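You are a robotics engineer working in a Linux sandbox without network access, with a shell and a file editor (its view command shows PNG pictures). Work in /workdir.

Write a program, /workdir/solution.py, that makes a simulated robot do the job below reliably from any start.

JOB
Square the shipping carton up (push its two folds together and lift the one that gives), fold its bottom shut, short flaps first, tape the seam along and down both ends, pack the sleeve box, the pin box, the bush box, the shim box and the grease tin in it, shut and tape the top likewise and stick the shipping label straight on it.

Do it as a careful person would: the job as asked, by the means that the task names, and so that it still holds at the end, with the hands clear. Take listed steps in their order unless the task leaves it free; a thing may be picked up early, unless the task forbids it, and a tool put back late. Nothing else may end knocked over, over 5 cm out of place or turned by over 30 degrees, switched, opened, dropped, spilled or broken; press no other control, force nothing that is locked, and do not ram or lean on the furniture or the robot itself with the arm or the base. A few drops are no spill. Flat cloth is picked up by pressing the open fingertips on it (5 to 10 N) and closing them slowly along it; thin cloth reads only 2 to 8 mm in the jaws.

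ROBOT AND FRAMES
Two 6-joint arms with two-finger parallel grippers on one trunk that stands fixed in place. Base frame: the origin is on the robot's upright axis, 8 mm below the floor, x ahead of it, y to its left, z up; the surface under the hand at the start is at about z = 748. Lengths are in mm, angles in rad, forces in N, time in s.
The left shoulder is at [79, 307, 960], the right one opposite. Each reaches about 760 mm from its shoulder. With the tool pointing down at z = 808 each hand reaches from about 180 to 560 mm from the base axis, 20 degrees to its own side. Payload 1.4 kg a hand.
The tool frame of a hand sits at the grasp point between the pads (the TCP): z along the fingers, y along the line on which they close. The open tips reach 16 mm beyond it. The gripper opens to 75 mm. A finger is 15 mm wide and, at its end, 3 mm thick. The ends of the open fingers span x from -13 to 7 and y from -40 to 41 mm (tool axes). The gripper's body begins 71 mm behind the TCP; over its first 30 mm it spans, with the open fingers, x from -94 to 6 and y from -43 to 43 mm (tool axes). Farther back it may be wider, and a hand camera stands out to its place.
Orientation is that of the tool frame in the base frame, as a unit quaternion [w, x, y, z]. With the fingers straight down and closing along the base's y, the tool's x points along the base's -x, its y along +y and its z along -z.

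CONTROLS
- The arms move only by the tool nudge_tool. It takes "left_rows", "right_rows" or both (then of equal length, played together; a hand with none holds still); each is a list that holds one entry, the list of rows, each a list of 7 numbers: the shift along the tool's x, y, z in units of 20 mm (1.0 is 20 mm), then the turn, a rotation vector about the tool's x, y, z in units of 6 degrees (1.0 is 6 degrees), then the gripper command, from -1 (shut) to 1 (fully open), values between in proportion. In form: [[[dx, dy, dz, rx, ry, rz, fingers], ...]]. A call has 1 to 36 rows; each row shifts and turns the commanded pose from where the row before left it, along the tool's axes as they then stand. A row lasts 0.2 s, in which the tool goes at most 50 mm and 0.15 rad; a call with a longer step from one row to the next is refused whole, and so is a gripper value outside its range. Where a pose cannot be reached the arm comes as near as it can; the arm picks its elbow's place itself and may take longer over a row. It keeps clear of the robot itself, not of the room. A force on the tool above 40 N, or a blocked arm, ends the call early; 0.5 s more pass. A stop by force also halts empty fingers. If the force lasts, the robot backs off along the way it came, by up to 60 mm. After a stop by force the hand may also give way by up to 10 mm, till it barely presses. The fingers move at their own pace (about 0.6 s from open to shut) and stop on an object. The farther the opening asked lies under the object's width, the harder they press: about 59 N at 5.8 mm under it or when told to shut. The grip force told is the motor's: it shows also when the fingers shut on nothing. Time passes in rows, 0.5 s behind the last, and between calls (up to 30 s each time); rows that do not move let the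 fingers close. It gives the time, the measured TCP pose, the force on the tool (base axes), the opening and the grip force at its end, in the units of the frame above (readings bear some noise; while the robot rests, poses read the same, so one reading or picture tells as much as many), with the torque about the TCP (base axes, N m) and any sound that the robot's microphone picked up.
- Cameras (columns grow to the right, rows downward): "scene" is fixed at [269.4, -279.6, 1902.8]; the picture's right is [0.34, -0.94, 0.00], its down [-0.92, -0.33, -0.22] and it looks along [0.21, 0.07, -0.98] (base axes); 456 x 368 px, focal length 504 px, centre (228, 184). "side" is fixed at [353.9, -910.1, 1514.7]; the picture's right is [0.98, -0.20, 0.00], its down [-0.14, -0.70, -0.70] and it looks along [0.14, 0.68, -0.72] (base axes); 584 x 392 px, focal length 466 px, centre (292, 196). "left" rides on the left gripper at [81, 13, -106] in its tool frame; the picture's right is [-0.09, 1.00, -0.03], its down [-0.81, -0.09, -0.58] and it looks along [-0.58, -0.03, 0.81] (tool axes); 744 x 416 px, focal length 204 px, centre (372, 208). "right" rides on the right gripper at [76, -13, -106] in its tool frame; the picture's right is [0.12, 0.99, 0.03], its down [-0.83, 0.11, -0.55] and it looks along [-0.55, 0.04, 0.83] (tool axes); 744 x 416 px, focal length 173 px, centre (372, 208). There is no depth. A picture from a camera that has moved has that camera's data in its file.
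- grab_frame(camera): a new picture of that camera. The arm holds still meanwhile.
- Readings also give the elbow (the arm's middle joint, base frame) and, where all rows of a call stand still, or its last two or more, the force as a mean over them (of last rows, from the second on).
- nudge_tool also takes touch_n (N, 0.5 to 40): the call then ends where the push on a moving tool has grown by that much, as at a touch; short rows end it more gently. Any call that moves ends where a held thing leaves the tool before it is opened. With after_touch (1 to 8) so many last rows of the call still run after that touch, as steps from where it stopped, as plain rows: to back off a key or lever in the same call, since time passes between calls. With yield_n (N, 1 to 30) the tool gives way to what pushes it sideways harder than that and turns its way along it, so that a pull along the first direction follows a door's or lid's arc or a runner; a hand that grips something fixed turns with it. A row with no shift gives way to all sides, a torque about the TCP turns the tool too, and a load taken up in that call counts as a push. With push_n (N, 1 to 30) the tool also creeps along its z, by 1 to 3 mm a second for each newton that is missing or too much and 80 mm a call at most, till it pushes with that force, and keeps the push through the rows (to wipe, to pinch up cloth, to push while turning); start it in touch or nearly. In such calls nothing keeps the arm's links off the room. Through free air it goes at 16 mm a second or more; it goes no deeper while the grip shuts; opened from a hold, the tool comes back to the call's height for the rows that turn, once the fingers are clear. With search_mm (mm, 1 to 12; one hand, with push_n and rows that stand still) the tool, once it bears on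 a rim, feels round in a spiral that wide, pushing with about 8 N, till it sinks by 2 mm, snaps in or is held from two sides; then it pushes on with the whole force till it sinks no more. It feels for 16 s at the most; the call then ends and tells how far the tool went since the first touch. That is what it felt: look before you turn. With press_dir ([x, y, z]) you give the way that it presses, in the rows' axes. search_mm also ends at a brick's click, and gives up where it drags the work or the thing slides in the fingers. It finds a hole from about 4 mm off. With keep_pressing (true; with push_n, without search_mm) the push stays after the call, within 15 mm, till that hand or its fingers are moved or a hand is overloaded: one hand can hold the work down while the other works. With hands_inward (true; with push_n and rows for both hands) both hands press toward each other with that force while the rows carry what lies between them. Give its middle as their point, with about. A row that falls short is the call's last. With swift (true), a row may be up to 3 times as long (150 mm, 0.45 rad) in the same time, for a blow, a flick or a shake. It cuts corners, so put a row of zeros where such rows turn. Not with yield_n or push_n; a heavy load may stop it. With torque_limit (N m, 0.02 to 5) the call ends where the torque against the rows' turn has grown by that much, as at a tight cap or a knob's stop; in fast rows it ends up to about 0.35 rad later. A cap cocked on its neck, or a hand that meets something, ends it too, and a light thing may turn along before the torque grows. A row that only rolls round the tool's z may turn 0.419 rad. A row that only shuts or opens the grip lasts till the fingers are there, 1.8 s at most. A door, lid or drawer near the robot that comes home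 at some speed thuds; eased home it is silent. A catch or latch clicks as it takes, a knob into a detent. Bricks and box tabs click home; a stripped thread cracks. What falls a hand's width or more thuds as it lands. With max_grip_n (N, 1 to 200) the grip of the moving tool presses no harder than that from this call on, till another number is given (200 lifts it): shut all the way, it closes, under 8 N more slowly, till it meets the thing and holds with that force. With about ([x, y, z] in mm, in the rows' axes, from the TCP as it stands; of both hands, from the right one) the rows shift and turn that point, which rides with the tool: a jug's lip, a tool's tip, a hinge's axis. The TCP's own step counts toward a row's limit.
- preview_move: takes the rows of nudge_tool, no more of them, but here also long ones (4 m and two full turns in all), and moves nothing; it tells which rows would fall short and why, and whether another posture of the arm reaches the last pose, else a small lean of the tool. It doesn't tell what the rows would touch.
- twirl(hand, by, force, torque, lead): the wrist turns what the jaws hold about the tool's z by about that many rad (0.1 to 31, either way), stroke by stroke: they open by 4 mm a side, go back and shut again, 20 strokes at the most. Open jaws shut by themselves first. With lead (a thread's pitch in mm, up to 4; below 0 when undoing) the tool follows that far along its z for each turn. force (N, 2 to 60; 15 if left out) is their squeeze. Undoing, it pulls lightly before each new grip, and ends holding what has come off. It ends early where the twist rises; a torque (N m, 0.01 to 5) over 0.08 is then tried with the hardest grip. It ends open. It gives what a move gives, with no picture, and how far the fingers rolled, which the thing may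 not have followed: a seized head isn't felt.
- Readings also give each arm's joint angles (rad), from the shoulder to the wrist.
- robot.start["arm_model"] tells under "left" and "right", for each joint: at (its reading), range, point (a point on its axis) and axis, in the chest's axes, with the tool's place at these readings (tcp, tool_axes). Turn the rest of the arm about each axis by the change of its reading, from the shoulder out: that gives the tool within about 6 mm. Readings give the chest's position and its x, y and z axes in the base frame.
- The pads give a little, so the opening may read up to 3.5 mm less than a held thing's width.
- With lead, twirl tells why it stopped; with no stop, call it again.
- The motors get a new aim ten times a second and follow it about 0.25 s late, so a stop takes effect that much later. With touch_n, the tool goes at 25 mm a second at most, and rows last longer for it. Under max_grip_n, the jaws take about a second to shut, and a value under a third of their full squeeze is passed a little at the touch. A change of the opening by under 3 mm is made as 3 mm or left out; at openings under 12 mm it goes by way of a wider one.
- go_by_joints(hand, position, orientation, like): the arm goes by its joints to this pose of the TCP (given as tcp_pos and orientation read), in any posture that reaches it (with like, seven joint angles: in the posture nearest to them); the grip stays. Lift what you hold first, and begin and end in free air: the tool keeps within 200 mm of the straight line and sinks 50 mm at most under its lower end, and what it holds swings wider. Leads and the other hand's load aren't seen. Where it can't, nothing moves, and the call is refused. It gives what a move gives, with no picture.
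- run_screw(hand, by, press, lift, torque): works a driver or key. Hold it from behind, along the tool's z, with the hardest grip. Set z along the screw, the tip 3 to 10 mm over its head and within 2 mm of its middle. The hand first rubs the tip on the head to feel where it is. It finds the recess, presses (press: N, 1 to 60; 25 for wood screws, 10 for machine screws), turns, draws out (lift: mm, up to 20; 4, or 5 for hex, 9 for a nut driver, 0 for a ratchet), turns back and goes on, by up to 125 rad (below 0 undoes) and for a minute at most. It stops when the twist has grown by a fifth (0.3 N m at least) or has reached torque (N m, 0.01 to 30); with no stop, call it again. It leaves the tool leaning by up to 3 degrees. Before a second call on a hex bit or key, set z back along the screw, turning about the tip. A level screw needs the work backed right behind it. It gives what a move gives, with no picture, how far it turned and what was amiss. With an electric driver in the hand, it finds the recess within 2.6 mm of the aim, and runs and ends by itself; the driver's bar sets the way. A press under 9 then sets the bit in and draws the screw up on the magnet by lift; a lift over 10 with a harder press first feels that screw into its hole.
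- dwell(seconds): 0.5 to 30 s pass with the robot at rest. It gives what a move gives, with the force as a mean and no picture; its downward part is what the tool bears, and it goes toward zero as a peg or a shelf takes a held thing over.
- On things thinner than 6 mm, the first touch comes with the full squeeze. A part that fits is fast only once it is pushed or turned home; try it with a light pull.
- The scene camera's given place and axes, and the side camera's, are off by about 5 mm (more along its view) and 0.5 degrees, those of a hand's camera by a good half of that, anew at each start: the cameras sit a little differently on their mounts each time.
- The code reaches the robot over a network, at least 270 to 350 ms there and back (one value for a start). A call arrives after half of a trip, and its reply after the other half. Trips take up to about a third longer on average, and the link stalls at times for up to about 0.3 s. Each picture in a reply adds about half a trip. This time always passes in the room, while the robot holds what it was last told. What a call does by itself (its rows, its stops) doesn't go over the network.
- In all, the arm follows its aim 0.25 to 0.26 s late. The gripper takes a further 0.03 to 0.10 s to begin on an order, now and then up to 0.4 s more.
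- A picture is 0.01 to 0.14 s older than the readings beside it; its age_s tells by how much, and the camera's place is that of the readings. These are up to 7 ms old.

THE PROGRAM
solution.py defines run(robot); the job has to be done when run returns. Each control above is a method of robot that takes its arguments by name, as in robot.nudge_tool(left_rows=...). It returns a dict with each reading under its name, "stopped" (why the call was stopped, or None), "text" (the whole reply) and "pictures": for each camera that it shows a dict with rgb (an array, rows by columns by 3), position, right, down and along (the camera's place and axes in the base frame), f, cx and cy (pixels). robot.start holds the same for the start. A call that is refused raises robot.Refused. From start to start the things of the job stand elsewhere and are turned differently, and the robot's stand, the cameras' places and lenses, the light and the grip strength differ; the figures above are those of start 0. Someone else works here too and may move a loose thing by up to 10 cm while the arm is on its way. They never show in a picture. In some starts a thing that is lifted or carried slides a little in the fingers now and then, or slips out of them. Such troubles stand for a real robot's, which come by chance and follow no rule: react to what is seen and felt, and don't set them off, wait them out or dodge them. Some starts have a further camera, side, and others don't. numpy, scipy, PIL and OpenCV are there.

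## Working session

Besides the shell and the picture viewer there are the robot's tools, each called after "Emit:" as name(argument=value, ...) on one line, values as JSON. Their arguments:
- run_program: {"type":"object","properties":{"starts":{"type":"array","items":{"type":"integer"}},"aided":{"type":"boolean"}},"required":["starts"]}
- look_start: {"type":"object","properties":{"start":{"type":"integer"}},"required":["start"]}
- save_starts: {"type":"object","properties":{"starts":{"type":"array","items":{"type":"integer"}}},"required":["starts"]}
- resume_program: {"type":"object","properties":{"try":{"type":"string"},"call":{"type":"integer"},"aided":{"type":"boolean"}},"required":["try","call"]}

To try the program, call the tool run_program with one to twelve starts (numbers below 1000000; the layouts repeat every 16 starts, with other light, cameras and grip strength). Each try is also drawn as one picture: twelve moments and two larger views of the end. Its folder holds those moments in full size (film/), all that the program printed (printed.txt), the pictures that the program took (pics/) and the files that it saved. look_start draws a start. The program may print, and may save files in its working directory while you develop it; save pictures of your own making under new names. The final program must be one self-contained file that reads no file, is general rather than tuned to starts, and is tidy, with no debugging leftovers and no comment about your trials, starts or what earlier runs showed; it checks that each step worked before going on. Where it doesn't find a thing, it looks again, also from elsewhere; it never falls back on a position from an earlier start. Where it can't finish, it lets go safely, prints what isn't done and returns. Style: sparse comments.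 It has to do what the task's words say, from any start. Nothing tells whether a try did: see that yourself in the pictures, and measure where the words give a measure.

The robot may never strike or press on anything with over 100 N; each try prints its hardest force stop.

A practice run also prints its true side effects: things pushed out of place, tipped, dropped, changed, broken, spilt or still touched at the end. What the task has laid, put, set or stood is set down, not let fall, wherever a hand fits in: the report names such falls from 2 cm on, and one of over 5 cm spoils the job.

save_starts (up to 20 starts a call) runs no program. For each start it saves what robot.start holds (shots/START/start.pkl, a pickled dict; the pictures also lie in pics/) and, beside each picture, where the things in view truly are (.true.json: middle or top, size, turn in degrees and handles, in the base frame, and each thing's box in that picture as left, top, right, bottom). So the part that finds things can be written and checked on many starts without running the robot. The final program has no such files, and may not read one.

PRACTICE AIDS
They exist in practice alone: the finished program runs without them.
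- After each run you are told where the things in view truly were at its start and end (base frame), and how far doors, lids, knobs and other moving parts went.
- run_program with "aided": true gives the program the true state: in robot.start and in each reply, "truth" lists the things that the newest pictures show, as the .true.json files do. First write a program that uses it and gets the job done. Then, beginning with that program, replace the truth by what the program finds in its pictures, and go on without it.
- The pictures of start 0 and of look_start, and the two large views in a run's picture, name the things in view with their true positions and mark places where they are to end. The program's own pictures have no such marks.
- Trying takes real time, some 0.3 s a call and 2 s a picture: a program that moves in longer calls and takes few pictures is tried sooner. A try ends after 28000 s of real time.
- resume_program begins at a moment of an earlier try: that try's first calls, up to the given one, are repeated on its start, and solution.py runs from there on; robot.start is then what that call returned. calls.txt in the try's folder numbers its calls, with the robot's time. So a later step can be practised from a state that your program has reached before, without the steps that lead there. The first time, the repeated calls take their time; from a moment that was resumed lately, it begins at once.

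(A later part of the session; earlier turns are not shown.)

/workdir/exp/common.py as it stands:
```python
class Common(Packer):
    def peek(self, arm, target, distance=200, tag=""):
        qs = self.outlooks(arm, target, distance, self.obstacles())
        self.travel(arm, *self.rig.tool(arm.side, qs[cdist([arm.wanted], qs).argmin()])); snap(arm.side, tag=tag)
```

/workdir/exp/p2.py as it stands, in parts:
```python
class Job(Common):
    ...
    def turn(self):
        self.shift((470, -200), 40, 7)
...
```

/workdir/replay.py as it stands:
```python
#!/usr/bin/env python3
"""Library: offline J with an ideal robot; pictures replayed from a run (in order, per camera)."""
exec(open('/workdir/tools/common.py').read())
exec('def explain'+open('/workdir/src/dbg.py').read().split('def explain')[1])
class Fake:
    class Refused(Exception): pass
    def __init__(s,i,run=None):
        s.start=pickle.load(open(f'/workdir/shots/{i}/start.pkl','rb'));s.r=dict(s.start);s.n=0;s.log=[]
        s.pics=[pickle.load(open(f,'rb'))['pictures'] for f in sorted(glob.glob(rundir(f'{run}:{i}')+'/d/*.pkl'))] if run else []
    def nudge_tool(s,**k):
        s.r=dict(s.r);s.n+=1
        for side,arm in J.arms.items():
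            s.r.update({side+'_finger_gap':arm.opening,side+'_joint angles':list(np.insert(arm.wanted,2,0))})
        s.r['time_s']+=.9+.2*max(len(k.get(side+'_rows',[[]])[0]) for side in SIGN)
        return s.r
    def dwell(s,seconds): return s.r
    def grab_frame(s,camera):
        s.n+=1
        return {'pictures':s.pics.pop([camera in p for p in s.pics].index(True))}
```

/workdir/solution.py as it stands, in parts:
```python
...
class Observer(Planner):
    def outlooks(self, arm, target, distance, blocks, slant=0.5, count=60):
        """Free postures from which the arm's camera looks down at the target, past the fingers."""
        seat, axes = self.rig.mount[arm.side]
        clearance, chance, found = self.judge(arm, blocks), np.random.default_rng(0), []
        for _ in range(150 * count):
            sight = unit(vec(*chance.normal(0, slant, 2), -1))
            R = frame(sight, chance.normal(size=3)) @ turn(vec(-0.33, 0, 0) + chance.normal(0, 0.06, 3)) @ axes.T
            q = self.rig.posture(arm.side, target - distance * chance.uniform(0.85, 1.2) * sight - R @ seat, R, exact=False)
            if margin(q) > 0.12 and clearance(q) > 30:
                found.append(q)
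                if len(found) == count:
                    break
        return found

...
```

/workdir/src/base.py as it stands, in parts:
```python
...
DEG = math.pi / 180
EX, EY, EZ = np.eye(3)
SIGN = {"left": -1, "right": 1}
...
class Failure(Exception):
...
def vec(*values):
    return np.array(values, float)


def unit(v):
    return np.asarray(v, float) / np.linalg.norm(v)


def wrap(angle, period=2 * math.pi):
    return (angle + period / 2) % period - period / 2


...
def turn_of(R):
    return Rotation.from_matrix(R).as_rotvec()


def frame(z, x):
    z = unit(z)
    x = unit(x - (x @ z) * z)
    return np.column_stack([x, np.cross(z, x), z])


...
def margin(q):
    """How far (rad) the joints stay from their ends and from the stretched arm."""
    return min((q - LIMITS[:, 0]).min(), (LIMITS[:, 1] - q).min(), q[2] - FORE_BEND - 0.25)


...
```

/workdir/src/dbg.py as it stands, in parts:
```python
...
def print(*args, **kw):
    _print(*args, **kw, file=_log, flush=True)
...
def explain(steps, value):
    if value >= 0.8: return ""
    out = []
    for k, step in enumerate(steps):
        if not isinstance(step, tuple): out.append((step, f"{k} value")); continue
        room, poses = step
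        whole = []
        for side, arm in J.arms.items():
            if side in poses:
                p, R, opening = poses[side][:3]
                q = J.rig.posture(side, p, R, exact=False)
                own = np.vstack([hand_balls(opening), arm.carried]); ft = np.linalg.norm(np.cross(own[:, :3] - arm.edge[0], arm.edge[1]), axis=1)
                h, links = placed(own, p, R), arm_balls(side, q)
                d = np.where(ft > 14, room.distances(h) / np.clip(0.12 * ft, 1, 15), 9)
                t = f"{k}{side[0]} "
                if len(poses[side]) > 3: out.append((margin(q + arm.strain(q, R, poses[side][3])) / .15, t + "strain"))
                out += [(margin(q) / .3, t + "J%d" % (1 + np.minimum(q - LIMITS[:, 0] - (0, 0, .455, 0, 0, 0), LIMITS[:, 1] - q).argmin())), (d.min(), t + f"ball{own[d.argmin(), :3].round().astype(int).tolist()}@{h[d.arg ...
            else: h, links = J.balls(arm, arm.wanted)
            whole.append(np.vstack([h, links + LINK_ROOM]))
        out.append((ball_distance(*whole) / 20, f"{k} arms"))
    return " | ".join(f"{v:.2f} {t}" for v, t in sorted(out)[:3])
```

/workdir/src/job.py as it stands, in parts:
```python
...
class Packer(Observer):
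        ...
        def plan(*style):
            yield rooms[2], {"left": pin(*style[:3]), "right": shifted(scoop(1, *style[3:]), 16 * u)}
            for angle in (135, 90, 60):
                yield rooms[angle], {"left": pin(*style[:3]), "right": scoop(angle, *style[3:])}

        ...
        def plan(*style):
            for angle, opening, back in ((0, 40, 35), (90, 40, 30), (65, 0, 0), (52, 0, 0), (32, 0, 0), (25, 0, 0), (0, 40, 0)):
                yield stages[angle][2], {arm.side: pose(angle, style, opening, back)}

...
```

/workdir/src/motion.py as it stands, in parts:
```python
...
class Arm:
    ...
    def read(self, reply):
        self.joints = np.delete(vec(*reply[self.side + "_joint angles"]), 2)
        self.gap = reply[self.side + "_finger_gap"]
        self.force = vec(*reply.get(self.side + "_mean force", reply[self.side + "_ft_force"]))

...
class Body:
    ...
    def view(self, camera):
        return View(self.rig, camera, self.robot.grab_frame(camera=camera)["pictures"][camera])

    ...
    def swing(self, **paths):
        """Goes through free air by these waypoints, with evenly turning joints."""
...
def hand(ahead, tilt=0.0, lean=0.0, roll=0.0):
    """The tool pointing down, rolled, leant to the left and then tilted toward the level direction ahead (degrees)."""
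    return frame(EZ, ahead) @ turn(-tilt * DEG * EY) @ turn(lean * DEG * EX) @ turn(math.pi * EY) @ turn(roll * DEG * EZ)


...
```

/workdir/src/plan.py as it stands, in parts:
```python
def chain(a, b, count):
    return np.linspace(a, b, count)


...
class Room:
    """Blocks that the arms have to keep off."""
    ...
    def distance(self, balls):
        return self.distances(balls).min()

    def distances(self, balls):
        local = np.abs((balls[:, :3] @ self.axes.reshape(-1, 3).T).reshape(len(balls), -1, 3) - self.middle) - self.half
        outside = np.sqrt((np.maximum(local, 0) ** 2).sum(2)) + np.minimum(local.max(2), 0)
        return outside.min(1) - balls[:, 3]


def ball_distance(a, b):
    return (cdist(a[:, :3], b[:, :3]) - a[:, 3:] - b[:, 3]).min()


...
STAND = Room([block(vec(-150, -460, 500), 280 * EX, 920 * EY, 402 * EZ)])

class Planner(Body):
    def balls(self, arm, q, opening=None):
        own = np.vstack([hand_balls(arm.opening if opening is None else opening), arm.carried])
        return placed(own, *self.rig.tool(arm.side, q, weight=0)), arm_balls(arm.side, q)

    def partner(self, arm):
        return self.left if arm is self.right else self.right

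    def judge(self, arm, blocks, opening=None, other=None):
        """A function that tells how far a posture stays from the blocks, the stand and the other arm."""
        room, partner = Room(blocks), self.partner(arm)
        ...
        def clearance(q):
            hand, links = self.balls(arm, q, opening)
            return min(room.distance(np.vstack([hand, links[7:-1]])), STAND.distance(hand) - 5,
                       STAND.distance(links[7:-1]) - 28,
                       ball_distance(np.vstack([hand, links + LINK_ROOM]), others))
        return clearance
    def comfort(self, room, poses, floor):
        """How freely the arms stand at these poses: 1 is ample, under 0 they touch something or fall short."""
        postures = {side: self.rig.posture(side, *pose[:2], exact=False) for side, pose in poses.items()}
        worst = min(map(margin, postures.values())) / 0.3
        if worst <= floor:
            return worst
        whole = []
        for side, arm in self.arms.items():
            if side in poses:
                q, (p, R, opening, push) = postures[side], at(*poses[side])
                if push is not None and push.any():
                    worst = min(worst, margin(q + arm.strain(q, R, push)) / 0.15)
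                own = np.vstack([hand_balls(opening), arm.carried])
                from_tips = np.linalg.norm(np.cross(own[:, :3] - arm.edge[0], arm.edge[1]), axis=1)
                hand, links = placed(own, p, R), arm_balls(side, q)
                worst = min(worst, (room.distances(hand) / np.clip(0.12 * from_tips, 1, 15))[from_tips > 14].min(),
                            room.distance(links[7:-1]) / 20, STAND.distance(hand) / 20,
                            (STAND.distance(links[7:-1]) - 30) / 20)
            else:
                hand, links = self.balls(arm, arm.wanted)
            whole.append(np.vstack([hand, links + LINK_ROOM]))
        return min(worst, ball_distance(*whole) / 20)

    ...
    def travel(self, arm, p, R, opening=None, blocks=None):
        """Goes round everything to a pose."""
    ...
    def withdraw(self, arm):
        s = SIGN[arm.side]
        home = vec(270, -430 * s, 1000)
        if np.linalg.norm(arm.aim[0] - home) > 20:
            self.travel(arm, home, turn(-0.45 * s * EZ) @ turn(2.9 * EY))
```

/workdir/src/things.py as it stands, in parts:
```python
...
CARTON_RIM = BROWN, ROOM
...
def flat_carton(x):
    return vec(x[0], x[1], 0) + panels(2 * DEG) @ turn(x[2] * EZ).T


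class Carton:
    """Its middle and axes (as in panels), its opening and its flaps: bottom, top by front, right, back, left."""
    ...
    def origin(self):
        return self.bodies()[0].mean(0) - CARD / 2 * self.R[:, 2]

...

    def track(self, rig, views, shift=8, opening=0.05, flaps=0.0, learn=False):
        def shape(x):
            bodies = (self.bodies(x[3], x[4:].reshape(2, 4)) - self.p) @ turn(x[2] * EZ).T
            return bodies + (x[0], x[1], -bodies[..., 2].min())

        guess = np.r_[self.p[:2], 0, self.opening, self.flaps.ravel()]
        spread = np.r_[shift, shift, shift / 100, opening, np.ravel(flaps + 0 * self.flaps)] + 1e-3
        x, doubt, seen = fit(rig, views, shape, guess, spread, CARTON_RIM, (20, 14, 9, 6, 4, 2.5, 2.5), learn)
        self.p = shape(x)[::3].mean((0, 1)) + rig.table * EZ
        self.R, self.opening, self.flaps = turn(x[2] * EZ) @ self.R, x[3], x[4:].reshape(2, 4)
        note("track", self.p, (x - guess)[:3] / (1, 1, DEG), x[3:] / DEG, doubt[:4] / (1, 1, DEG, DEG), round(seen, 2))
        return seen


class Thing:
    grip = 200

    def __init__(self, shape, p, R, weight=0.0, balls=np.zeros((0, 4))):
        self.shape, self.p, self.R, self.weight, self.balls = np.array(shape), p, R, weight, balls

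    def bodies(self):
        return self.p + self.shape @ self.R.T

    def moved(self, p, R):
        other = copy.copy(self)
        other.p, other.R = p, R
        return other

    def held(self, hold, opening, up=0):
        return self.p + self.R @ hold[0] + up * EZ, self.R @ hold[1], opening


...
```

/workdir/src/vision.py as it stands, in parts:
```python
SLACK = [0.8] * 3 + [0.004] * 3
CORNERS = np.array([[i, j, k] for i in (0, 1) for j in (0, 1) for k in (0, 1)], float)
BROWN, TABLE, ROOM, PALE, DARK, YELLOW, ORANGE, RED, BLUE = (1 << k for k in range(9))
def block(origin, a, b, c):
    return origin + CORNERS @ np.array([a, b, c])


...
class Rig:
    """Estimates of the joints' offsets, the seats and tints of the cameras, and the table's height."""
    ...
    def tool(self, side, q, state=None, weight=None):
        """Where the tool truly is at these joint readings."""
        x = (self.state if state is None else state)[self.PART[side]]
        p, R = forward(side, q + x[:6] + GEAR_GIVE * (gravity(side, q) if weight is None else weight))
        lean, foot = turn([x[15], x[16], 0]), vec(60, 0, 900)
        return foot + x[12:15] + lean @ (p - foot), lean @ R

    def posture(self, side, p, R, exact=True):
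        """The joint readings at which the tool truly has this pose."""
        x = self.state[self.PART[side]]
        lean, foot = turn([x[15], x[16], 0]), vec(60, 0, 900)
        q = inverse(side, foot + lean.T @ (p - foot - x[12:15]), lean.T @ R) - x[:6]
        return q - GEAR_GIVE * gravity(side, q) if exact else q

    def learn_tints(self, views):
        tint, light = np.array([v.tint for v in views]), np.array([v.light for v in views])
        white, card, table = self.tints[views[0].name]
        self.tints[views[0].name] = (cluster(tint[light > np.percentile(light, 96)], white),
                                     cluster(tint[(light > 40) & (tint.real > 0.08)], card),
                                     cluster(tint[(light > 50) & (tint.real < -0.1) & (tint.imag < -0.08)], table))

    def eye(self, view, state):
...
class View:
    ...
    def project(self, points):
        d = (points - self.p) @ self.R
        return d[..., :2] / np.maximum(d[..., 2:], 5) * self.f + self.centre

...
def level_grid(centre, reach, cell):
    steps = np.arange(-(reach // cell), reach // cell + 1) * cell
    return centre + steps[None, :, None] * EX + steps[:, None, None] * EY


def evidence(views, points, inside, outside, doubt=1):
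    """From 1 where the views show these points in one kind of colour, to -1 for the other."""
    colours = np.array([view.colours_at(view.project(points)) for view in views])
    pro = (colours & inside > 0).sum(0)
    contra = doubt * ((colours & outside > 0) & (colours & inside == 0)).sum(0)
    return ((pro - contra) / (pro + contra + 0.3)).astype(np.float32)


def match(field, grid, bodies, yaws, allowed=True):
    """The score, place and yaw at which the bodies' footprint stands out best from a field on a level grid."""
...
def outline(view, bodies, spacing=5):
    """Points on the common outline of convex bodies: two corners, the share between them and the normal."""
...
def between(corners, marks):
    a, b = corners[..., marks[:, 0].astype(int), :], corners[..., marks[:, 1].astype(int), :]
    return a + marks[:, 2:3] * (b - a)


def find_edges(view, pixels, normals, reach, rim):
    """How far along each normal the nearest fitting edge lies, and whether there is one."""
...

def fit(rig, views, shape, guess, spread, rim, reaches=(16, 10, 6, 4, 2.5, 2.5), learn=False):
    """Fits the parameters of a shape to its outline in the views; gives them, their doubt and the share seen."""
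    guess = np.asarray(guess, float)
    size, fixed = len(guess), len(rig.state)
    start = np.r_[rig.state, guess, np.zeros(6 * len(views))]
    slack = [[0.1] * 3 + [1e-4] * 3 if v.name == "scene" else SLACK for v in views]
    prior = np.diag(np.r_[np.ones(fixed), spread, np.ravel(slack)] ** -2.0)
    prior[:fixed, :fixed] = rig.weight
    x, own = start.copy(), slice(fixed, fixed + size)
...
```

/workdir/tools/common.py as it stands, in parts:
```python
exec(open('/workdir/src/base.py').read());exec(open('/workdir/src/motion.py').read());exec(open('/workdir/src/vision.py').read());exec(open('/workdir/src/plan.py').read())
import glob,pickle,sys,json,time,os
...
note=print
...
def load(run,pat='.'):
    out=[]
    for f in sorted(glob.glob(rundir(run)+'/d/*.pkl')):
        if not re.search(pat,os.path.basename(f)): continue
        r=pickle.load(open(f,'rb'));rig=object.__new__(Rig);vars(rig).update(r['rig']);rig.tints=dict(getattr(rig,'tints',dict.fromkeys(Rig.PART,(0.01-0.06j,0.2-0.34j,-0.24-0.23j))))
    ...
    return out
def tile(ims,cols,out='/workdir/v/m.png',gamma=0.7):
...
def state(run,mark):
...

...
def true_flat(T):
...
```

```bash
cd /workdir && python3 - <<'E'
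s=open('src/plan.py').read()
s=s.replace('''

class Planner(Body):''','''

def self_distance(hand, links):
    """How far an arm stays from the stand and from its own shoulder."""
    return min(STAND.distance(hand) - 3, STAND.distance(links[7:-1]) - 28, ball_distance(hand, links[[0, 1, 2, 3, 4, -1]]) + 8)


class Planner(Body):''')
s=s.replace('''            return min(room.distance(np.vstack([hand, links[7:-1]])), STAND.distance(hand) - 5,
                       STAND.distance(links[7:-1]) - 28,
''','''            return min(room.distance(np.vstack([hand, links[7:-1]])), self_distance(hand, links),
''')
s=s.replace('''STAND.distance(hand) / 20,
                            (STAND.distance(links[7:-1]) - 30) / 20)''','''self_distance(hand, links) / 20)''')
open('src/plan.py','w').write(s)
s=open('src/dbg.py').read()
s=s.replace("min(STAND.distance(h), STAND.distance(links[7:-1]) - 30) / 20","self_distance(h, links) / 20")
open('src/dbg.py','w').write(s)
E
cat > /tmp/a.py <<'E'
exec(open('/workdir/replay.py').read())
for i in (14,0):
    n,T,J=state(f'79:{i}','show');vs=load(f'79:{i}')[:-1];rig=J.rig
    for v in vs: v.rig=rig;v.p,v.R=rig.eye(v,rig.state)
    def board(x): return [vec(x[0],x[1],0)+block(vec(-x[3]/2,0,0),x[3]*EX,vec(0,x[4],x[5]),3*EY)@turn(x[2]*EZ).T]
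    g=[(734,-285,-78*DEG),(704,-337,-86*DEG)][i==0]
    x,d,s=fit(rig,vs,board,[*g,420,135,265],[20,20,.1,10,20,10],(PALE,ROOM));print(x/[1,1,DEG,1,1,1],d,s)
    if 'leaflet' in T:
        t=T['leaflet'];print(t,(vec(*x[:2])-(6.7,3.6)-t['centre'][:2])@turn(t['yaw']*DEG*EZ)[:2,:2])
    grid=level_grid(vec(550,-200,rig.table),850,5)
    e=evidence(vs,grid,TABLE|BROWN,0xffff)
    if i==14: ims=[]
    ims.append(np.dstack([(e+1)*127]*3)[:,60:300].transpose(1,0,2)[::-1,::-1])
    grid=level_grid(vec(550,-200,rig.table+15),850,5)
    e=evidence(vs,grid,PALE|YELLOW|ORANGE|RED|BLUE,ROOM|BROWN,2)
    ims.append(np.dstack([(e+1)*127]*3)[:,60:300].transpose(1,0,2)[::-1,::-1])
tile([cv2.resize(i,None,fx=2,fy=2) for i in ims],2,gamma=1)
E
python3 /tmp/a.py
```

```text
[ 751.  -284.5  -82.1  426.1  151.6  263.8] [10.   7.1  0.   0.6  0.5  0.5] 0.8879932117098006
{'name': 'leaflet', 'centre': [841.0, -273.0, 863.0], 'size': [420.0, 193.0, 265.0], 'yaw': -83.0, 'tilt': 0, 'foot_top_z': [731.0, 996.0]} [  3.2 -97.8]
[ 731.4 -332.8  -88.   426.5  152.4  264.1] [10.1  7.   0.   0.6  0.5  0.5] 0.8403639371381307
```

View /workdir/v/m.png

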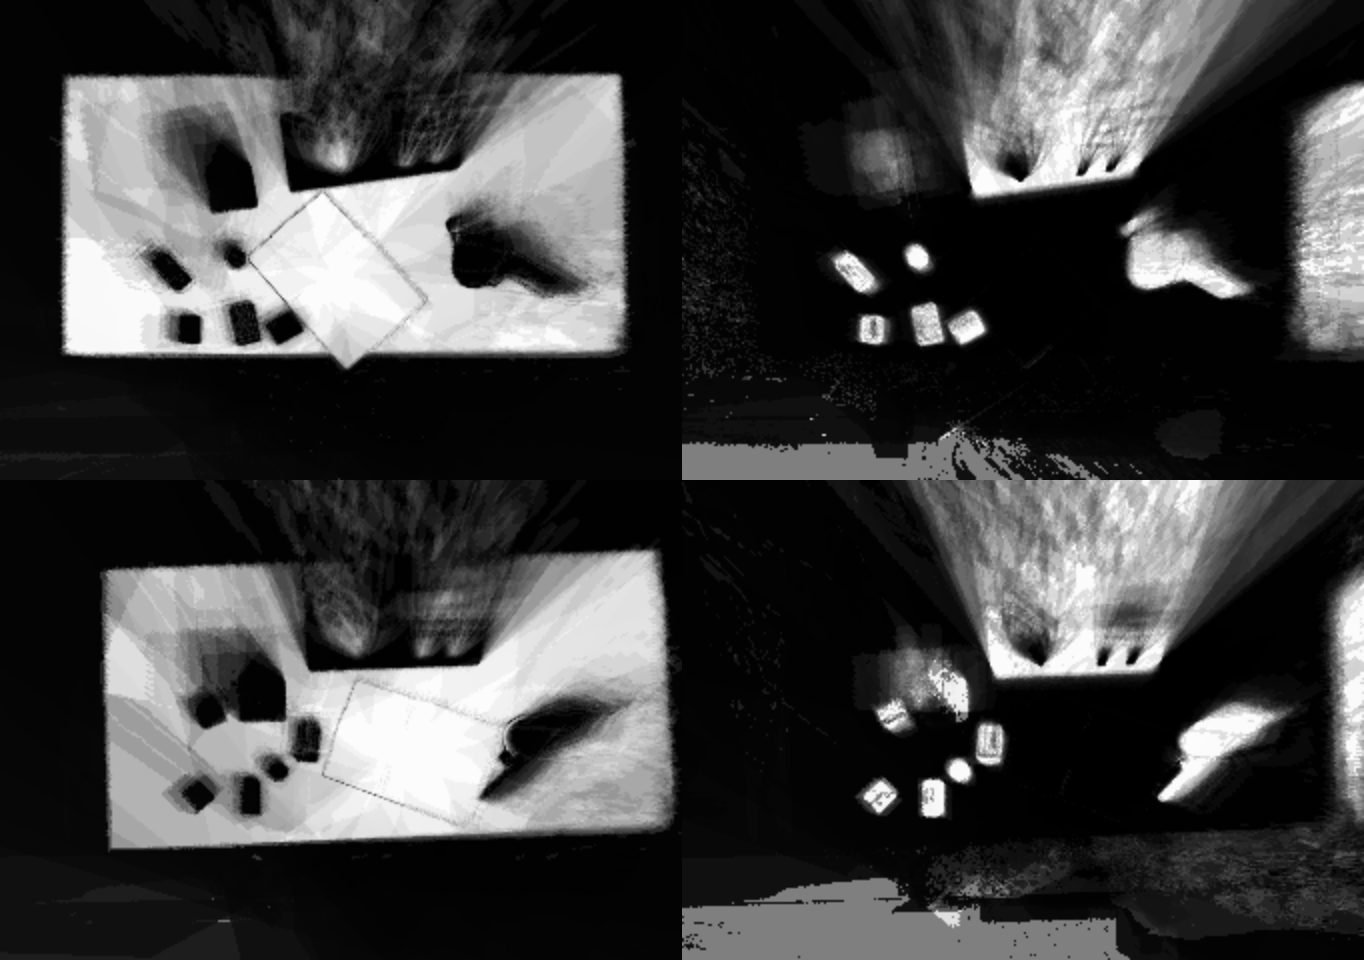

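```bash
cd /workdir && python3 - <<'E'
s=open('src/things.py').read()
s=s[:s.index("class Thing:")]+'''def cuboid(x, y, z):
    low, high = np.transpose([x, y, z])
    return low + CORNERS * (high - low)


def cylinder(x, y, radius, z):
    angles = np.arange(20) * math.pi / 10
    return np.array([(x + radius * math.cos(a), y + radius * math.sin(a), end) for a in angles for end in z])


class Thing:
    """A rigid thing on the table. Its shape is what the arms keep off, its looks are what the cameras find."""

    grip, cell, ground, scale = 200, 5, ROOM | BROWN, 1.0

    def bodies(self):
        return self.p + self.scale * np.array(self.shape) @ self.R.T

    def moved(self, p, R):
        other = copy.copy(self)
        other.p, other.R = p, R
        return other

    def held(self, hold, opening, up=0):
        return self.p + self.R @ hold[0] + up * EZ, self.R @ hold[1], opening

    def field(self, views, points):
        return evidence(views, points, self.colour, self.ground, 2)

    def seek(self, views, centre, reach, allowed):
        """Takes the likeliest place within reach of a point, and tells how well it matches."""
        table = views[0].rig.table
        grid = level_grid(vec(*centre[:2], table + self.level), reach, self.cell)
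        score, x, y, yaw = match(self.field(views, grid), grid, [self.scale * body for body in self.looks],
                                 np.array(self.yaws) * DEG, allowed(grid))
        self.p, self.R = vec(x, y, table), turn(yaw * EZ)
        return score

    def track(self, views, shift=8, growth=0.0):
        """Refines the place by the outline, and tells which share of that is seen."""
        def shape(x):
            return [vec(x[0], x[1], 0) + x[3] * body @ (turn(x[2] * EZ) @ self.R).T for body in self.looks]

        rig = views[0].rig
        x, _, seen = fit(rig, views, shape, (*self.p[:2], 0, self.scale), (shift, shift, shift / 60, growth + 1e-4),
                         (self.colour, self.ground), (10, 7, 5, 3.5, 2.5))
        self.p, self.R, self.scale = vec(x[0], x[1], rig.table), turn(x[2] * EZ) @ self.R, x[3]
        return seen


class Leaflet(Thing):
    name, colour, ground, level, cell, yaws = "leaflet", PALE, ROOM, 8, 10, range(-130, -49, 4)
    shape = looks = [block(vec(-213, 0, 0), 426 * EX, vec(0, 152, 264), vec(0, 2.6, -1.5))]


class Label(Thing):
    """The label on its feeder; it stands out toward -y."""

    name, colour, ground, level, cell, yaws = "label", PALE, ROOM | BROWN | DARK, 75, 4, range(-150, -29, 6)
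    looks = [cuboid((-38, 38), (-57, 57), (75, 75.5))]
    shape = [cuboid((-60, 60), (-33, 85), (0, 75)), cuboid((-38, 38), (-57, -30), (73, 77))]

    def field(self, views, points):
        return (super().field(views, points) + evidence(views, points - 60 * EZ, DARK, ROOM | BROWN, 2)) / 2


ROLLER, HANDLE = vec(141.5, -50.5, 29), vec(-50, -17.5, 24)


class Gun(Thing):
    name, colour, level, yaws, weight = "tape gun", RED | ORANGE | YELLOW, 29, range(-180, 180, 6), 4.1
    looks = [cuboid((-153, -27), (-28, -7), (10, 48)), cylinder(35, 7, 55, (4, 54))]
    shape = ([cuboid((-153, -18), (-29, -6), (0, 48)), cuboid((80, 154), (-62, -17), (0, 55))]
             + [vec(35, 7, 0) + cuboid((-55, 55), (-23, 23), (0, 57)) @ turn(a * DEG * EZ).T for a in (0, 45, 90, 135)])
    balls = np.vstack([chain((-140, -17, 29, 22), (-30, -17, 29, 22), 5),
                       [(*point, 18) for point in cylinder(35, 7, 38, (19, 40)).reshape(10, 4, 3)[:, :2].reshape(-1, 3)],
                       [(x, y, z, 10) for x, y in ((141.5, -50.5), (122, -34), (100, -25)) for z in (12, 29, 46)]])


class Item(Thing):
    grip, level, cell = 15, 15, 3

    def __init__(self, name, size, hue, weight):
        self.name, self.usual_size, self.hue, self.weight, self.round = name, vec(*size), hue, weight, size[0] == size[1]
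        self.colour, self.yaws = hue | PALE, [0] if self.round else range(0, 180, 9)
        self.shape = [(CORNERS - (0.5, 0.5, 0)) * size]
        self.looks = [cylinder(0, 0, size[0] / 2, (0, size[2]))] if self.round else self.shape

    @property
    def size(self):
        return self.scale * self.usual_size

    @property
    def wide(self):
        return min(75, self.size[1] + 22)

    @property
    def balls(self):
        radius = self.size[2] / 2
        grid = [np.linspace(-1, 1, 2 + int(length / 30)) * (length / 2 - 0.7 * radius) for length in self.size[:2]]
        return np.array([(x, y, radius, radius) for x in grid[0] for y in grid[1]])

    def field(self, views, points):
        foreign = (YELLOW | ORANGE | RED | BLUE | self.ground) & ~self.hue | PALE * self.round
        return (evidence(views, points, self.colour & ~foreign, foreign, 2)
                + evidence(views, points, self.hue, foreign | PALE, 0.3)) / 2

    def hold(self, tilt, heading):
        R = hand(level(heading if self.round else 180 * (heading > 0)), tilt)
        return (self.size[2] - 6) * EZ - R @ vec(-1, 0, 8), R


def goods():
    return [Item("shim box", (60, 44, 26), BLUE, 0.7), Item("grease tin", (50, 50, 30), RED | ORANGE, 0.7),
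            Item("sleeve box", (86, 52, 28), YELLOW, 2.0), Item("pin box", (86, 44, 28), ORANGE | RED, 2.0),
            Item("bush box", (66, 52, 32), PALE, 2.0)]
'''
open('src/things.py','w').write(s)
E
cat > src/sight.py <<'E'
MIDDLE = vec(520, -170, 0)


class Observer(Planner):
    def __init__(self, robot):
        super().__init__(robot)
        self.leaflet, self.label, self.gun, self.items = Leaflet(), Label(), Gun(), goods()
        self.standing, self.carton, self.overhead = [], None, False
        self.bench = cuboid((160, 1060), (-900, 420), (-40, 0))

    def obstacles(self, without=None):
        bench = self.bench + self.rig.table * EZ
        wall = block(bench[2] + 200 * EY - 600 * EX, 1500 * EX, 100 * EY, 900 * EZ)
        things = [thing for thing in (*self.standing, self.carton) if thing not in (None, without, self.left.load, self.right.load)]
        return [bench, wall] + [body for thing in things for body in thing.bodies()]

    def inland(self, points):
        """How far from the table's edge these points lie."""
        top = Room([self.bench])
        return (top.half[0] - np.abs(points @ top.axes[0].T - top.middle[0]))[..., :2].min(-1)

    def outlooks(self, arm, target, distance, blocks, slant=0.5, count=60):
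        """Free postures from which the arm's camera looks down at the target, past the fingers."""
        seat, axes = self.rig.mount[arm.side]
        clearance, chance, found = self.judge(arm, blocks), np.random.default_rng(0), []
        for _ in range(150 * count):
            sight = unit(vec(*chance.normal(0, slant, 2), -1))
            R = frame(sight, chance.normal(size=3)) @ turn(vec(-0.33, 0, 0) + chance.normal(0, 0.06, 3)) @ axes.T
            q = self.rig.posture(arm.side, target - distance * chance.uniform(0.85, 1.2) * sight - R @ seat, R, exact=False)
            if margin(q) > 0.12 and clearance(q) > 30:
                found.append(q)
                if len(found) == count:
                    break
        return found

    def view_from(self, arm, q, blocks=None):
        self.travel(arm, *self.rig.tool(arm.side, q), blocks=blocks)
        arm.idle = True
        return self.view(arm.side)

    def sweep(self):
        """Pictures of the whole table from high up."""
        views = []
        for turned, tilt in ((-1, 20), (0, 8), (1, 20)):
            headings = {"left": 33 * turned - 16, "right": 40 * turned - 3}
            self.swing(**{side: (vec(60, -300 * SIGN[side], 1000 + 2 * tilt) + 290 * level(heading),
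                                 hand(level(0.6 * heading), tilt), 0) for side, heading in headings.items()})
            views += [self.view(side) for side in SIGN]
        return views

    def calibrate(self):
        """Looks at the flat carton from many postures, and learns from its outline where the hands truly are."""
        rig, views = self.rig, self.sweep()
        for side in SIGN:
            rig.learn_tints([view for view in views if view.name == side])
        grid = level_grid(MIDDLE + rig.table * EZ, 600, 10)
        _, *flat = match(evidence(views, grid, *CARTON_RIM), grid, flat_carton((0, 0, 0)), np.arange(-175, 0, 5) * DEG)
        prior, reaches = (rig.state, rig.weight), (30, 30, 25, 20, 12, 8, 5, 3, 2.5, 2.5)
        flat, _, seen = fit(rig, views, flat_carton, flat, (30, 30, 0.1), CARTON_RIM, reaches, True)
        if seen < 0.4:
            raise Failure("the flat carton is not to be seen")
        self.find(self.leaflet, views)
        blocks = [body + (-25, 0, 0) for body in self.obstacles()] + [self.obstacles()[0] + 90 * EZ]
        for arm in (self.right, self.left):
            choices = np.array(self.outlooks(arm, flat_carton(flat).mean((0, 1)) + rig.table * EZ, 330, blocks, 0.6, 150))
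            picked = [choices[0]]
            while len(picked) < 10:
                picked.append(choices[cdist(choices, picked, w=(9, 2, 1, 1, 1, 0.4)).min(1).argmax()])
            while picked:
                views.append(self.view_from(arm, picked.pop(cdist([arm.wanted], picked).argmin()), blocks))
            self.withdraw(arm)
        overhead = self.view("scene")
        rig.learn_tints([overhead])
        self.overhead = fit(rig, [overhead], flat_carton, flat, (10, 10, 0.02), CARTON_RIM)[2] > 0.6
        rig.state, rig.weight = prior
        flat, _, seen = fit(rig, views + [overhead] * self.overhead, flat_carton, flat, (30, 30, 0.1), CARTON_RIM, reaches, True)
        note("flat", flat / (1, 1, DEG), round(seen, 2), round(rig.table, 1), self.overhead)
        R = turn(flat[2] * EZ)
        self.carton = Carton(vec(*flat[:2], rig.table) + R @ vec(75, 0, 6.3), R)
        return views

    def survey(self, views):
        grid = level_grid(MIDDLE + self.rig.table * EZ, 950, 5)
        patches, count = ndimage.label(ndimage.binary_opening(evidence(views, grid, TABLE, 0xffff) > 0.1, iterations=3))
        large = np.bincount(patches.ravel())[patches] * (patches > 0) > 1500
        (x, y), size, angle = cv2.minAreaRect(grid[large][:, :2].astype(np.float32))
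        depth, width = sorted(size)
        self.bench = (vec(x, y, 0) + cuboid((-depth / 2, depth / 2), (-width / 2, width / 2), (-40, 0))
                      @ turn(wrap(angle, 90) * DEG * EZ).T)
        note("bench", vec(x - depth / 2, y + width / 2, depth, width, wrap(angle, 90)))
        for thing in (self.leaflet, self.label, self.gun, *self.items):
            self.find(thing, views)

    def find(self, thing, views, centre=MIDDLE, reach=700):
        others = Room(self.obstacles(without=thing)[1:])

        def allowed(grid):
            points = grid.reshape(-1, 3)
            free = others.distances(np.c_[points[:, :2], np.full((len(points), 2), (self.rig.table + 12, 12))]) > 0
            return free.reshape(grid.shape[:2]) & (self.inland(grid) > 0)

        score = thing.seek(views, centre, reach, allowed)
        p = thing.p
        seen = thing.track(views, 8, 0.05 * (thing in self.items and thing not in self.standing))
        note(thing.name, vec(*thing.p[:2], turn_of(thing.R)[2] / DEG), f"{score:.2f} {seen:.2f} {thing.scale:.3f}", (thing.p - p)[:2])
        if thing not in self.standing:
            self.standing.append(thing)
E
cat >> tools/common.py <<'E'
def gauge(J,T):
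    """errors of J's things against the truth, after a rigid fit"""
    names={'label':'shipping label','tape gun':'red tape gun'}
    P=[(t,T[names.get(t.name,t.name)]) for t in J.standing if names.get(t.name,t.name) in T]
    a=np.array([complex(*(t.p+97*t.R[:,1]*(t.name=='leaflet'))[:2]) for t,_ in P]+[complex(*J.carton.origin()[:2])]);b=np.array([complex(*u['centre'][:2]) for _,u in P]+[complex(*true_flat(T)[0][:2])])
    w=np.abs(a-b)<40;r=((a-a[w].mean()).conj()*(b-b[w].mean()))[w].sum();r/=abs(r)
    e=(a-a[w].mean())*r+b[w].mean()-b
    return ' '.join(f"{t.name[:3]} {abs(x):.0f}/{0 if 'tin' in t.name else wrap(turn_of(t.R)[2]/DEG+np.angle(r,deg=True)-u['yaw'],360 if 'gun' in t.name else 180):.0f}"+(f"/{t.size[0]-u['size'][0]:.1f}" if hasattr(t,'size') else '') for (t,u),x in zip(P,e))+f' car {abs(e[-1]):.0f}'
E
cat > /tmp/a.py <<'E'
exec(open('/workdir/replay.py').read())
for i in (14,0):
    n,T,J0=state(f'79:{i}','show');vs=load(f'79:{i}')[:-1];J=Packer(Fake(i));J.rig=rig=J0.rig
    for v in vs: v.rig=rig;v.p,v.R=rig.eye(v,rig.state)
    R = turn(J0.flat[2] * EZ);J.carton = Carton(vec(*J0.flat[:2], rig.table) + R @ vec(75, 0, 6.3), R)
    t0=time.time();J.survey(vs);print(time.time()-t0,gauge(J,T))
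E
python3 /tmp/a.py
```

```text
bench [ 316.7  501.2  705.7 1416.9    0.2]
leaflet [ 752.3 -282.3  -82. ] 0.57 0.89 1.000 [ 2.3 -2.3]
label [ 808.3 -299.1 -115.9] 0.37 0.07 1.000 [12.3 -5.1]
tape gun [ 509.  -555.6   57.9] 0.47 0.53 1.000 [  9.  -15.6]
shim box [350.5 179.6  85.5] 0.37 0.32 0.838 [ 4.5 -1.4]
grease tin [549.7  63.8  -5.1] 0.57 0.70 0.978 [ 2.7 -0.2]
sleeve box [ 640.9 -500.8  123.1] 0.29 0.22 0.945 [ 3.9 -6.8]
pin box [ 489.5 -687.9   57.8] 0.48 0.41 0.806 [  2.5 -10.9]
bush box [378.2 -57.6 119.3] 0.54 0.67 1.067 [ 2.2 -1.6]
9.461608648300171 lea 9/0 lab 390/-36 tap 10/-1 shi 17/88/-14.7 gre 4/0/-2.1 sle 600/-70/-10.7 pin 911/15/-22.7 bus 5/-0/-0.6 car 9
bench [ 310.3  391.1  701.9 1415.9    2.1]
leaflet [ 740.2 -330.4  -87.9] 0.55 0.84 1.000 [ 0.2 -0.4]
label [ 790.1 -337.3  -84.5] 0.38 0.03 1.000 [10.1 -3.3]
tape gun [ 506.1 -635.3  -44.7] 0.58 0.40 1.000 [ 11.1 -10.3]
shim box [592.2 122.6 114.6] 0.37 0.50 0.976 [12.2  7.6]
grease tin [460.3 -43.9  -4.3] 0.56 0.65 0.992 [9.3 3.1]
sleeve box [ 528.6 -119.4   -5.2] 0.29 0.71 0.990 [8.6 2.6]
pin box [397.4  22.4 179.5] 0.41 0.62 0.987 [6.4 3.4]
bush box [408.  155.3 133.2] 0.54 0.51 1.002 [2.  7.3]
10.040865421295166 lab 377/3 tap 6/1 shi 11/-1/-1.4 gre 5/0/-2.4 sle 4/0/-0.8 pin 1/0/-1.1 bus 10/-0/0.1 car 14
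```

```bash
cd /workdir && python3 - <<'E'
s=open('src/vision.py').read()
a=s.index("def fit(")
s=s[:a]+'''def fit(views, shape, guess, spread, rim, reaches, learn=False):
    """Fits the parameters of a shape, and with learn the rig's, to its outline; gives them and the share seen."""
    rig, guess = views[0].rig, np.asarray(guess, float)
    size, fixed = len(guess), len(rig.state)
    start = np.r_[rig.state, guess, np.zeros(6 * len(views))]
    prior = np.diag(np.r_[np.full(fixed, 1e-3), spread, np.ravel([SLACK[view.name in SIGN] for view in views])] ** -2.0)
    if learn:
        prior[:fixed, :fixed] = rig.weight
    x, own = start.copy(), slice(fixed, fixed + size)
    for reach in reaches:
        table = x[fixed - 1] * EZ
        bodies = [body + table for body in shape(x[own])]
        corners = np.vstack(bodies)
        motion = np.array([0 * corners + EZ] + [(np.vstack(shape(x[own] + d)) + table - corners) / 1e-4
                                                for d in 1e-4 * np.eye(size)])
        systems, seen, expected = [], 0, 1
        for k, view in enumerate(views):
            free = fixed + size + 6 * k + np.arange(6)
            part = np.arange(fixed)[rig.PART[view.name] if learn else slice(0)]
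            p, R = rig.eye(view, x)
            nudged = [rig.eye(view, x[:fixed] + 1e-5 * (np.arange(fixed) == i)) for i in part]
            twists = np.reshape([np.r_[p2 - p, (R2 @ R.T)[(2, 0, 1), (1, 2, 0)]] for p2, R2 in nudged], (-1, 6)) / 1e-5
            view.p, view.R = p + x[free[:3]], turn(x[free[3:]]) @ R
            marks = outline(view, bodies)
            expected += len(marks)
            if not len(marks):
                continue
            miss, found = find_edges(view, view.project(between(corners, marks)), marks[:, 3:], reach, rim)
            marks, miss = marks[found], miss[found]
            seen += np.sum(np.abs(miss) < 1.2)
            arm = between(corners, marks) - view.p
            d = arm @ view.R
            pull = np.c_[marks[:, 3:], -(marks[:, 3:] * d[:, :2]).sum(1) / d[:, 2]] * view.f / d[:, 2:] @ view.R.T
            by_eye = -np.c_[pull, np.cross(arm, pull)]
            J = np.c_[by_eye @ twists.T, (between(motion, marks) * pull).sum(2).T, by_eye]
            systems.append((np.r_[part, fixed - 1:fixed + size, free], J, miss))
        step = np.zeros(len(x))
        for scale in (reach, reach / 2, reach / 4, reach / 5):
            H, g = prior.copy(), prior @ (start - x)
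            for index, J, miss in systems:
                weight = 1 / (1 + ((miss - J @ step[index]) / scale) ** 2) / max(0.7, reach / 5) ** 2
                H[np.ix_(index, index)] += J.T * weight @ J
                g[index] += J.T @ (weight * miss)
            step = np.linalg.solve(H, g)
        x += step
    if learn:
        rig.state, rig.weight = x[:fixed], np.linalg.inv(np.linalg.inv(H)[:fixed, :fixed])
    for view in views:
        view.p, view.R = rig.eye(view, rig.state)
    return x[own], seen / expected
'''
s=s.replace("SLACK = [0.8] * 3 + [0.004] * 3","SLACK = [0.3] * 3 + [0.001] * 3, [0.8] * 3 + [0.004] * 3")
open('src/vision.py','w').write(s)
s=open('src/things.py').read()
s=s.replace("grip, cell, ground, scale = 200, 5, ROOM | BROWN, 1.0","grip, cell, ground, scale = 200, 5, TABLE | BROWN, 1.0")
s=s.replace('''        rig = views[0].rig
        x, _, seen = fit(rig, views, shape, (*self.p[:2], 0, self.scale), (shift, shift, shift / 60, growth + 1e-4),
                         (self.colour, self.ground), (10, 7, 5, 3.5, 2.5))
        self.p, self.R, self.scale = vec(x[0], x[1], rig.table)''','''        x, seen = fit(views, shape, (*self.p[:2], 0, self.scale), (shift, shift, shift / 60, growth + 1e-4),
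                      (self.colour, self.ground), (10, 7, 5, 3.5, 2.5))
        self.p, self.R, self.scale = vec(x[0], x[1], views[0].rig.table)''')
s=s.replace('''    shape = looks = [block(vec(-213, 0, 0), 426 * EX, vec(0, 152, 264), vec(0, 2.6, -1.5))]
''','''    looks = [block(vec(-213, 0, 0), 426 * EX, vec(0, 152, 264), vec(0, 2.6, -1.5))]
    shape = looks + [cuboid((-213, 213), (25, 400), (0, 40))]
''')
s=s.replace("DARK, ROOM | BROWN, 2)) / 2","DARK, TABLE | BROWN, 2)) / 2").replace("points - 60 * EZ, DARK, TABLE | BROWN, 2","points - 65 * EZ, DARK, TABLE | BROWN | PALE, 0.5")
s=s.replace('''        foreign = (YELLOW | ORANGE | RED | BLUE | self.ground) & ~self.hue | PALE * self.round
        return (evidence(views, points, self.colour & ~foreign, foreign, 2)
                + evidence(views, points, self.hue, foreign | PALE, 0.3)) / 2
''','''        body = evidence(views, points, self.colour, YELLOW | ORANGE | RED | BLUE | self.ground, 1.5)
        weight = np.maximum(body + 0.3, 0.01)
        tinted = cv2.blur(weight * evidence(views, points, self.hue, PALE), (15, 15)) / cv2.blur(weight, (15, 15))
        usual = 0.85 if self.round or self.hue == PALE else -0.15
        return np.minimum(body, 2.2 - 3 * np.abs(tinted - usual))
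''')
s=s.replace('''    def track(self, rig, views, shift=8, opening=0.05, flaps=0.0, learn=False):''','''    def track(self, views, shift=8, opening=0.05, flaps=0.0):''')
s=s.replace('''        x, doubt, seen = fit(rig, views, shape, guess, spread, CARTON_RIM, (20, 14, 9, 6, 4, 2.5, 2.5), learn)
        self.p = shape(x)[::3].mean((0, 1)) + rig.table * EZ''','''        x, seen = fit(views, shape, guess, spread, CARTON_RIM, (20, 14, 9, 6, 4, 2.5, 2.5))
        self.p = shape(x)[::3].mean((0, 1)) + views[0].rig.table * EZ''').replace(" doubt[:4] / (1, 1, DEG, DEG),","")
open('src/things.py','w').write(s)
s=open('src/sight.py').read()
s=s.replace("flat, _, seen = fit(rig, ","flat, seen = fit(").replace("fit(rig, [overhead], flat_carton, flat, (10, 10, 0.02), CARTON_RIM)[2]","fit([overhead], flat_carton, flat, (20, 20, 0.02), CARTON_RIM, reaches[3:], True)[1]")
open('src/sight.py','w').write(s)
E
python3 /tmp/a.py
```

```text
bench [ 316.7  501.2  705.7 1416.9    0.2]
leaflet [ 756.  -282.9  -82. ] 0.57 0.88 1.000 [ 6.  -2.9]
label [694.4  69.1 -80.2] 0.33 0.65 1.000 [-9.6 -4.9]
tape gun [ 524.7 -561.5   57.7] 0.52 0.50 1.000 [  4.7 -21.5]
shim box [377.7 176.9 177.1] 0.63 0.78 1.069 [-1.3 -7.1]
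grease tin [555.4  63.5   1.3] 0.63 0.70 0.978 [-0.6 -0.5]
sleeve box [390.9  39.5  12.3] 0.46 0.64 1.065 [2.9 5.5]
pin box [520.5 219.7  42.5] 0.60 0.69 1.049 [-8.5 -9.3]
bush box [382.6 -58.2 119.3] 0.62 0.61 1.068 [3.6 0.8]
9.29544186592102 lea 4/0 lab 2/0 tap 2/-1 shi 0/-0/-0.9 gre 1/0/-2.1 sle 1/-0/-0.4 pin 1/0/-1.8 bus 0/-0/-0.5 car 0
bench [ 310.3  391.1  701.9 1415.9    2.1]
leaflet [ 740.3 -332.   -88. ] 0.55 0.84 1.000 [ 0.3 -2. ]
label [620.1  -4.8 -87.6] 0.31 0.61 1.000 [-7.9 -2.8]
tape gun [ 529.4 -637.5  -45.4] 0.57 0.40 1.000 [ 19.4 -22.5]
shim box [617.7 126.7 115.1] 0.50 0.50 0.982 [-1.3 -3.3]
grease tin [479.  -42.1   3.9] 0.67 0.66 0.993 [ 1.  -1.1]
sleeve box [ 545.9 -118.    -5. ] 0.47 0.69 0.990 [-4.1  1. ]
pin box [410.5  24.4 179.6] 0.65 0.60 0.988 [-1.5 -0.6]
bush box [412.6 159.  133.3] 0.67 0.51 1.000 [-2.4  5. ]
9.351218938827515 lab 3/-0 tap 3/-0 shi 3/-1/-1.1 gre 0/0/-2.4 sle 1/0/-0.8 pin 0/-0/-1.0 bus 2/-0/0.0 car 1
```

```bash
cd /workdir && cat > tools/mkdb.py <<'E'
exec(open('/workdir/replay.py').read())
note=lambda *a:0
DB={}
for L in range(16):
    vs=[];J=Packer(Fake(L));T0={t['name']:t for t in start(L).truth};z0=T0['sleeve box']['foot_top_z'][0];J.rig.state[-1]=z0
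    for i in (L,L+16):
        b=start(i);T={t['name']:t for t in b.truth};c,yaw=true_flat(T);z=T['sleeve box']['foot_top_z'][0]
        for cam in ('scene','side','right','left'):
            rig=Rig(b.last);rig.state[-1]=z;rig.weight[-1,-1]=4
            v=View(rig,'scene' if cam=='side' else cam,b.last['pictures'][cam]);rig.learn_tints([v]);v.colours
            _,seen=fit([v],flat_carton,[c[0],c[1],yaw*DEG],(.5,.5,.003),CARTON_RIM,(25,20,12,8,5,3) if cam in SIGN else (8,5,3),True)
            if seen<.3 and cam in SIGN: continue
            v.given=(v.p+(z0-z)*EZ,v.R);v.name='scene';v.rig=J.rig;v.p=v.given[0];vs.append(v)
    R=turn(yaw*DEG*EZ);J.carton=Carton(vec(*c[:2],z0)+R@vec(75,0,6.3),R)
    J.survey(vs);e=gauge(J,T0)
    for t in J.items+[J.label]:
        u=T0['shipping label' if t is J.label else t.name];t.p=vec(*u['centre'][:2],z0);t.R=turn(u['yaw']*DEG*EZ)
        if t is not J.label: t.scale=u['size'][0]/t.usual_size[0]
    b=J.bench;f=lambda t:f"({t.p[0]:.0f},{t.p[1]:.0f},{turn_of(t.R)[2]/DEG:.0f})"
    print(L,'bench',b[0,:2].round(),b[2,:2].round(),round(np.linalg.norm(b[4]-b[0])),'leaf',f(J.leaflet),'gun',f(J.gun),'lab',f(J.label),'|',' '.join(w.split('/')[0] for w in e.split()[1::2]))
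    DB[L]=dict(bench=J.bench,table=z0,carton=(J.carton.p,J.carton.R),things={t.name:(t.p,t.R,t.scale) for t in J.standing})
pickle.dump(DB,open('/workdir/v/db.pkl','wb'))
E
python3 tools/mkdb.py
```

```text
0 bench [  302. -1050.] [279. 368.] 711 leaf (726,-349,-90) gun (506,-649,-47) lab (618,-21,-89) | 1 2 1 1 3 5 1
1 bench [ 165. -984.] [208. 432.] 701 leaf (634,-337,-90) gun (396,-552,16) lab (517,45,-87) | 1 2 2 1 2 1 2
2 bench [ -271. -1160.] [-415.  438.] 1238 leaf (683,-242,-94) gun (447,-542,54) lab (599,92,-94) | 517 1 2 3 2 2 3
3 bench [  231. -1037.] [320. 383.] 715 leaf (757,-310,-88) gun (481,-671,1) lab (621,-55,-68) | 0 2 1 2 1 2 2
4 bench [ 362. -999.] [352. 422.] 713 leaf (792,-300,-90) gun (586,-604,-3) lab (689,29,-90) | 2 4 3 21 3 6 7
5 bench [ 326. -857.] [149. 537.] 710 leaf (688,-47,-84) gun (538,-468,-29) lab (432,133,-79) | 1 1 2 3 2 2 1
6 bench [ 281. -873.] [336. 544.] 729 leaf (759,-201,-92) gun (536,-492,-20) lab (667,138,-92) | 0 2 2 1 1 1 2
7 bench [-384. -985.] [-481.  434.] 1372 leaf (640,-166,-88) gun (434,-537,-33) lab (575,121,-85) | 1 0 1 1 2 2 3
8 bench [ 330. -898.] [351. 522.] 715 leaf (791,-199,-95) gun (644,-532,38) lab (732,102,-60) | 2 2 4 2 3 1 2
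9 bench [ -348. -1084.] [-509.  364.] 1425 leaf (740,-136,-77) gun (569,-534,48) lab (579,40,-74) | 3 2 1 0 1 1 1
10 bench [ 249. -964.] [284. 454.] 712 leaf (696,-284,-91) gun (466,-590,57) lab (599,51,-91) | 1 2 1 2 2 1 1
11 bench [  173. -1025.] [297. 379.] 708 leaf (630,-366,-87) gun (454,-723,38) lab (613,-49,-95) | 2 1 2 0 1 2 0
12 bench [  204. -1037.] [309. 373.] 705 leaf (685,-385,-94) gun (438,-686,40) lab (605,-46,-94) | 2 7 1 1 2 1 1
13 bench [  255. -1040.] [177. 366.] 705 leaf (632,-351,-95) gun (472,-681,-13) lab (522,-1,-99) | 1 1 0 0 0 1 0
14 bench [ 295. -915.] [295. 495.] 715 leaf (749,-286,-82) gun (514,-564,57) lab (691,65,-81) | 2 4 2 2 2 1 11 1
15 bench [ 345. -967.] [214. 437.] 707 leaf (707,-159,-86) gun (562,-586,40) lab (561,33,-92) | 2 1 0 3 2 3 3
```

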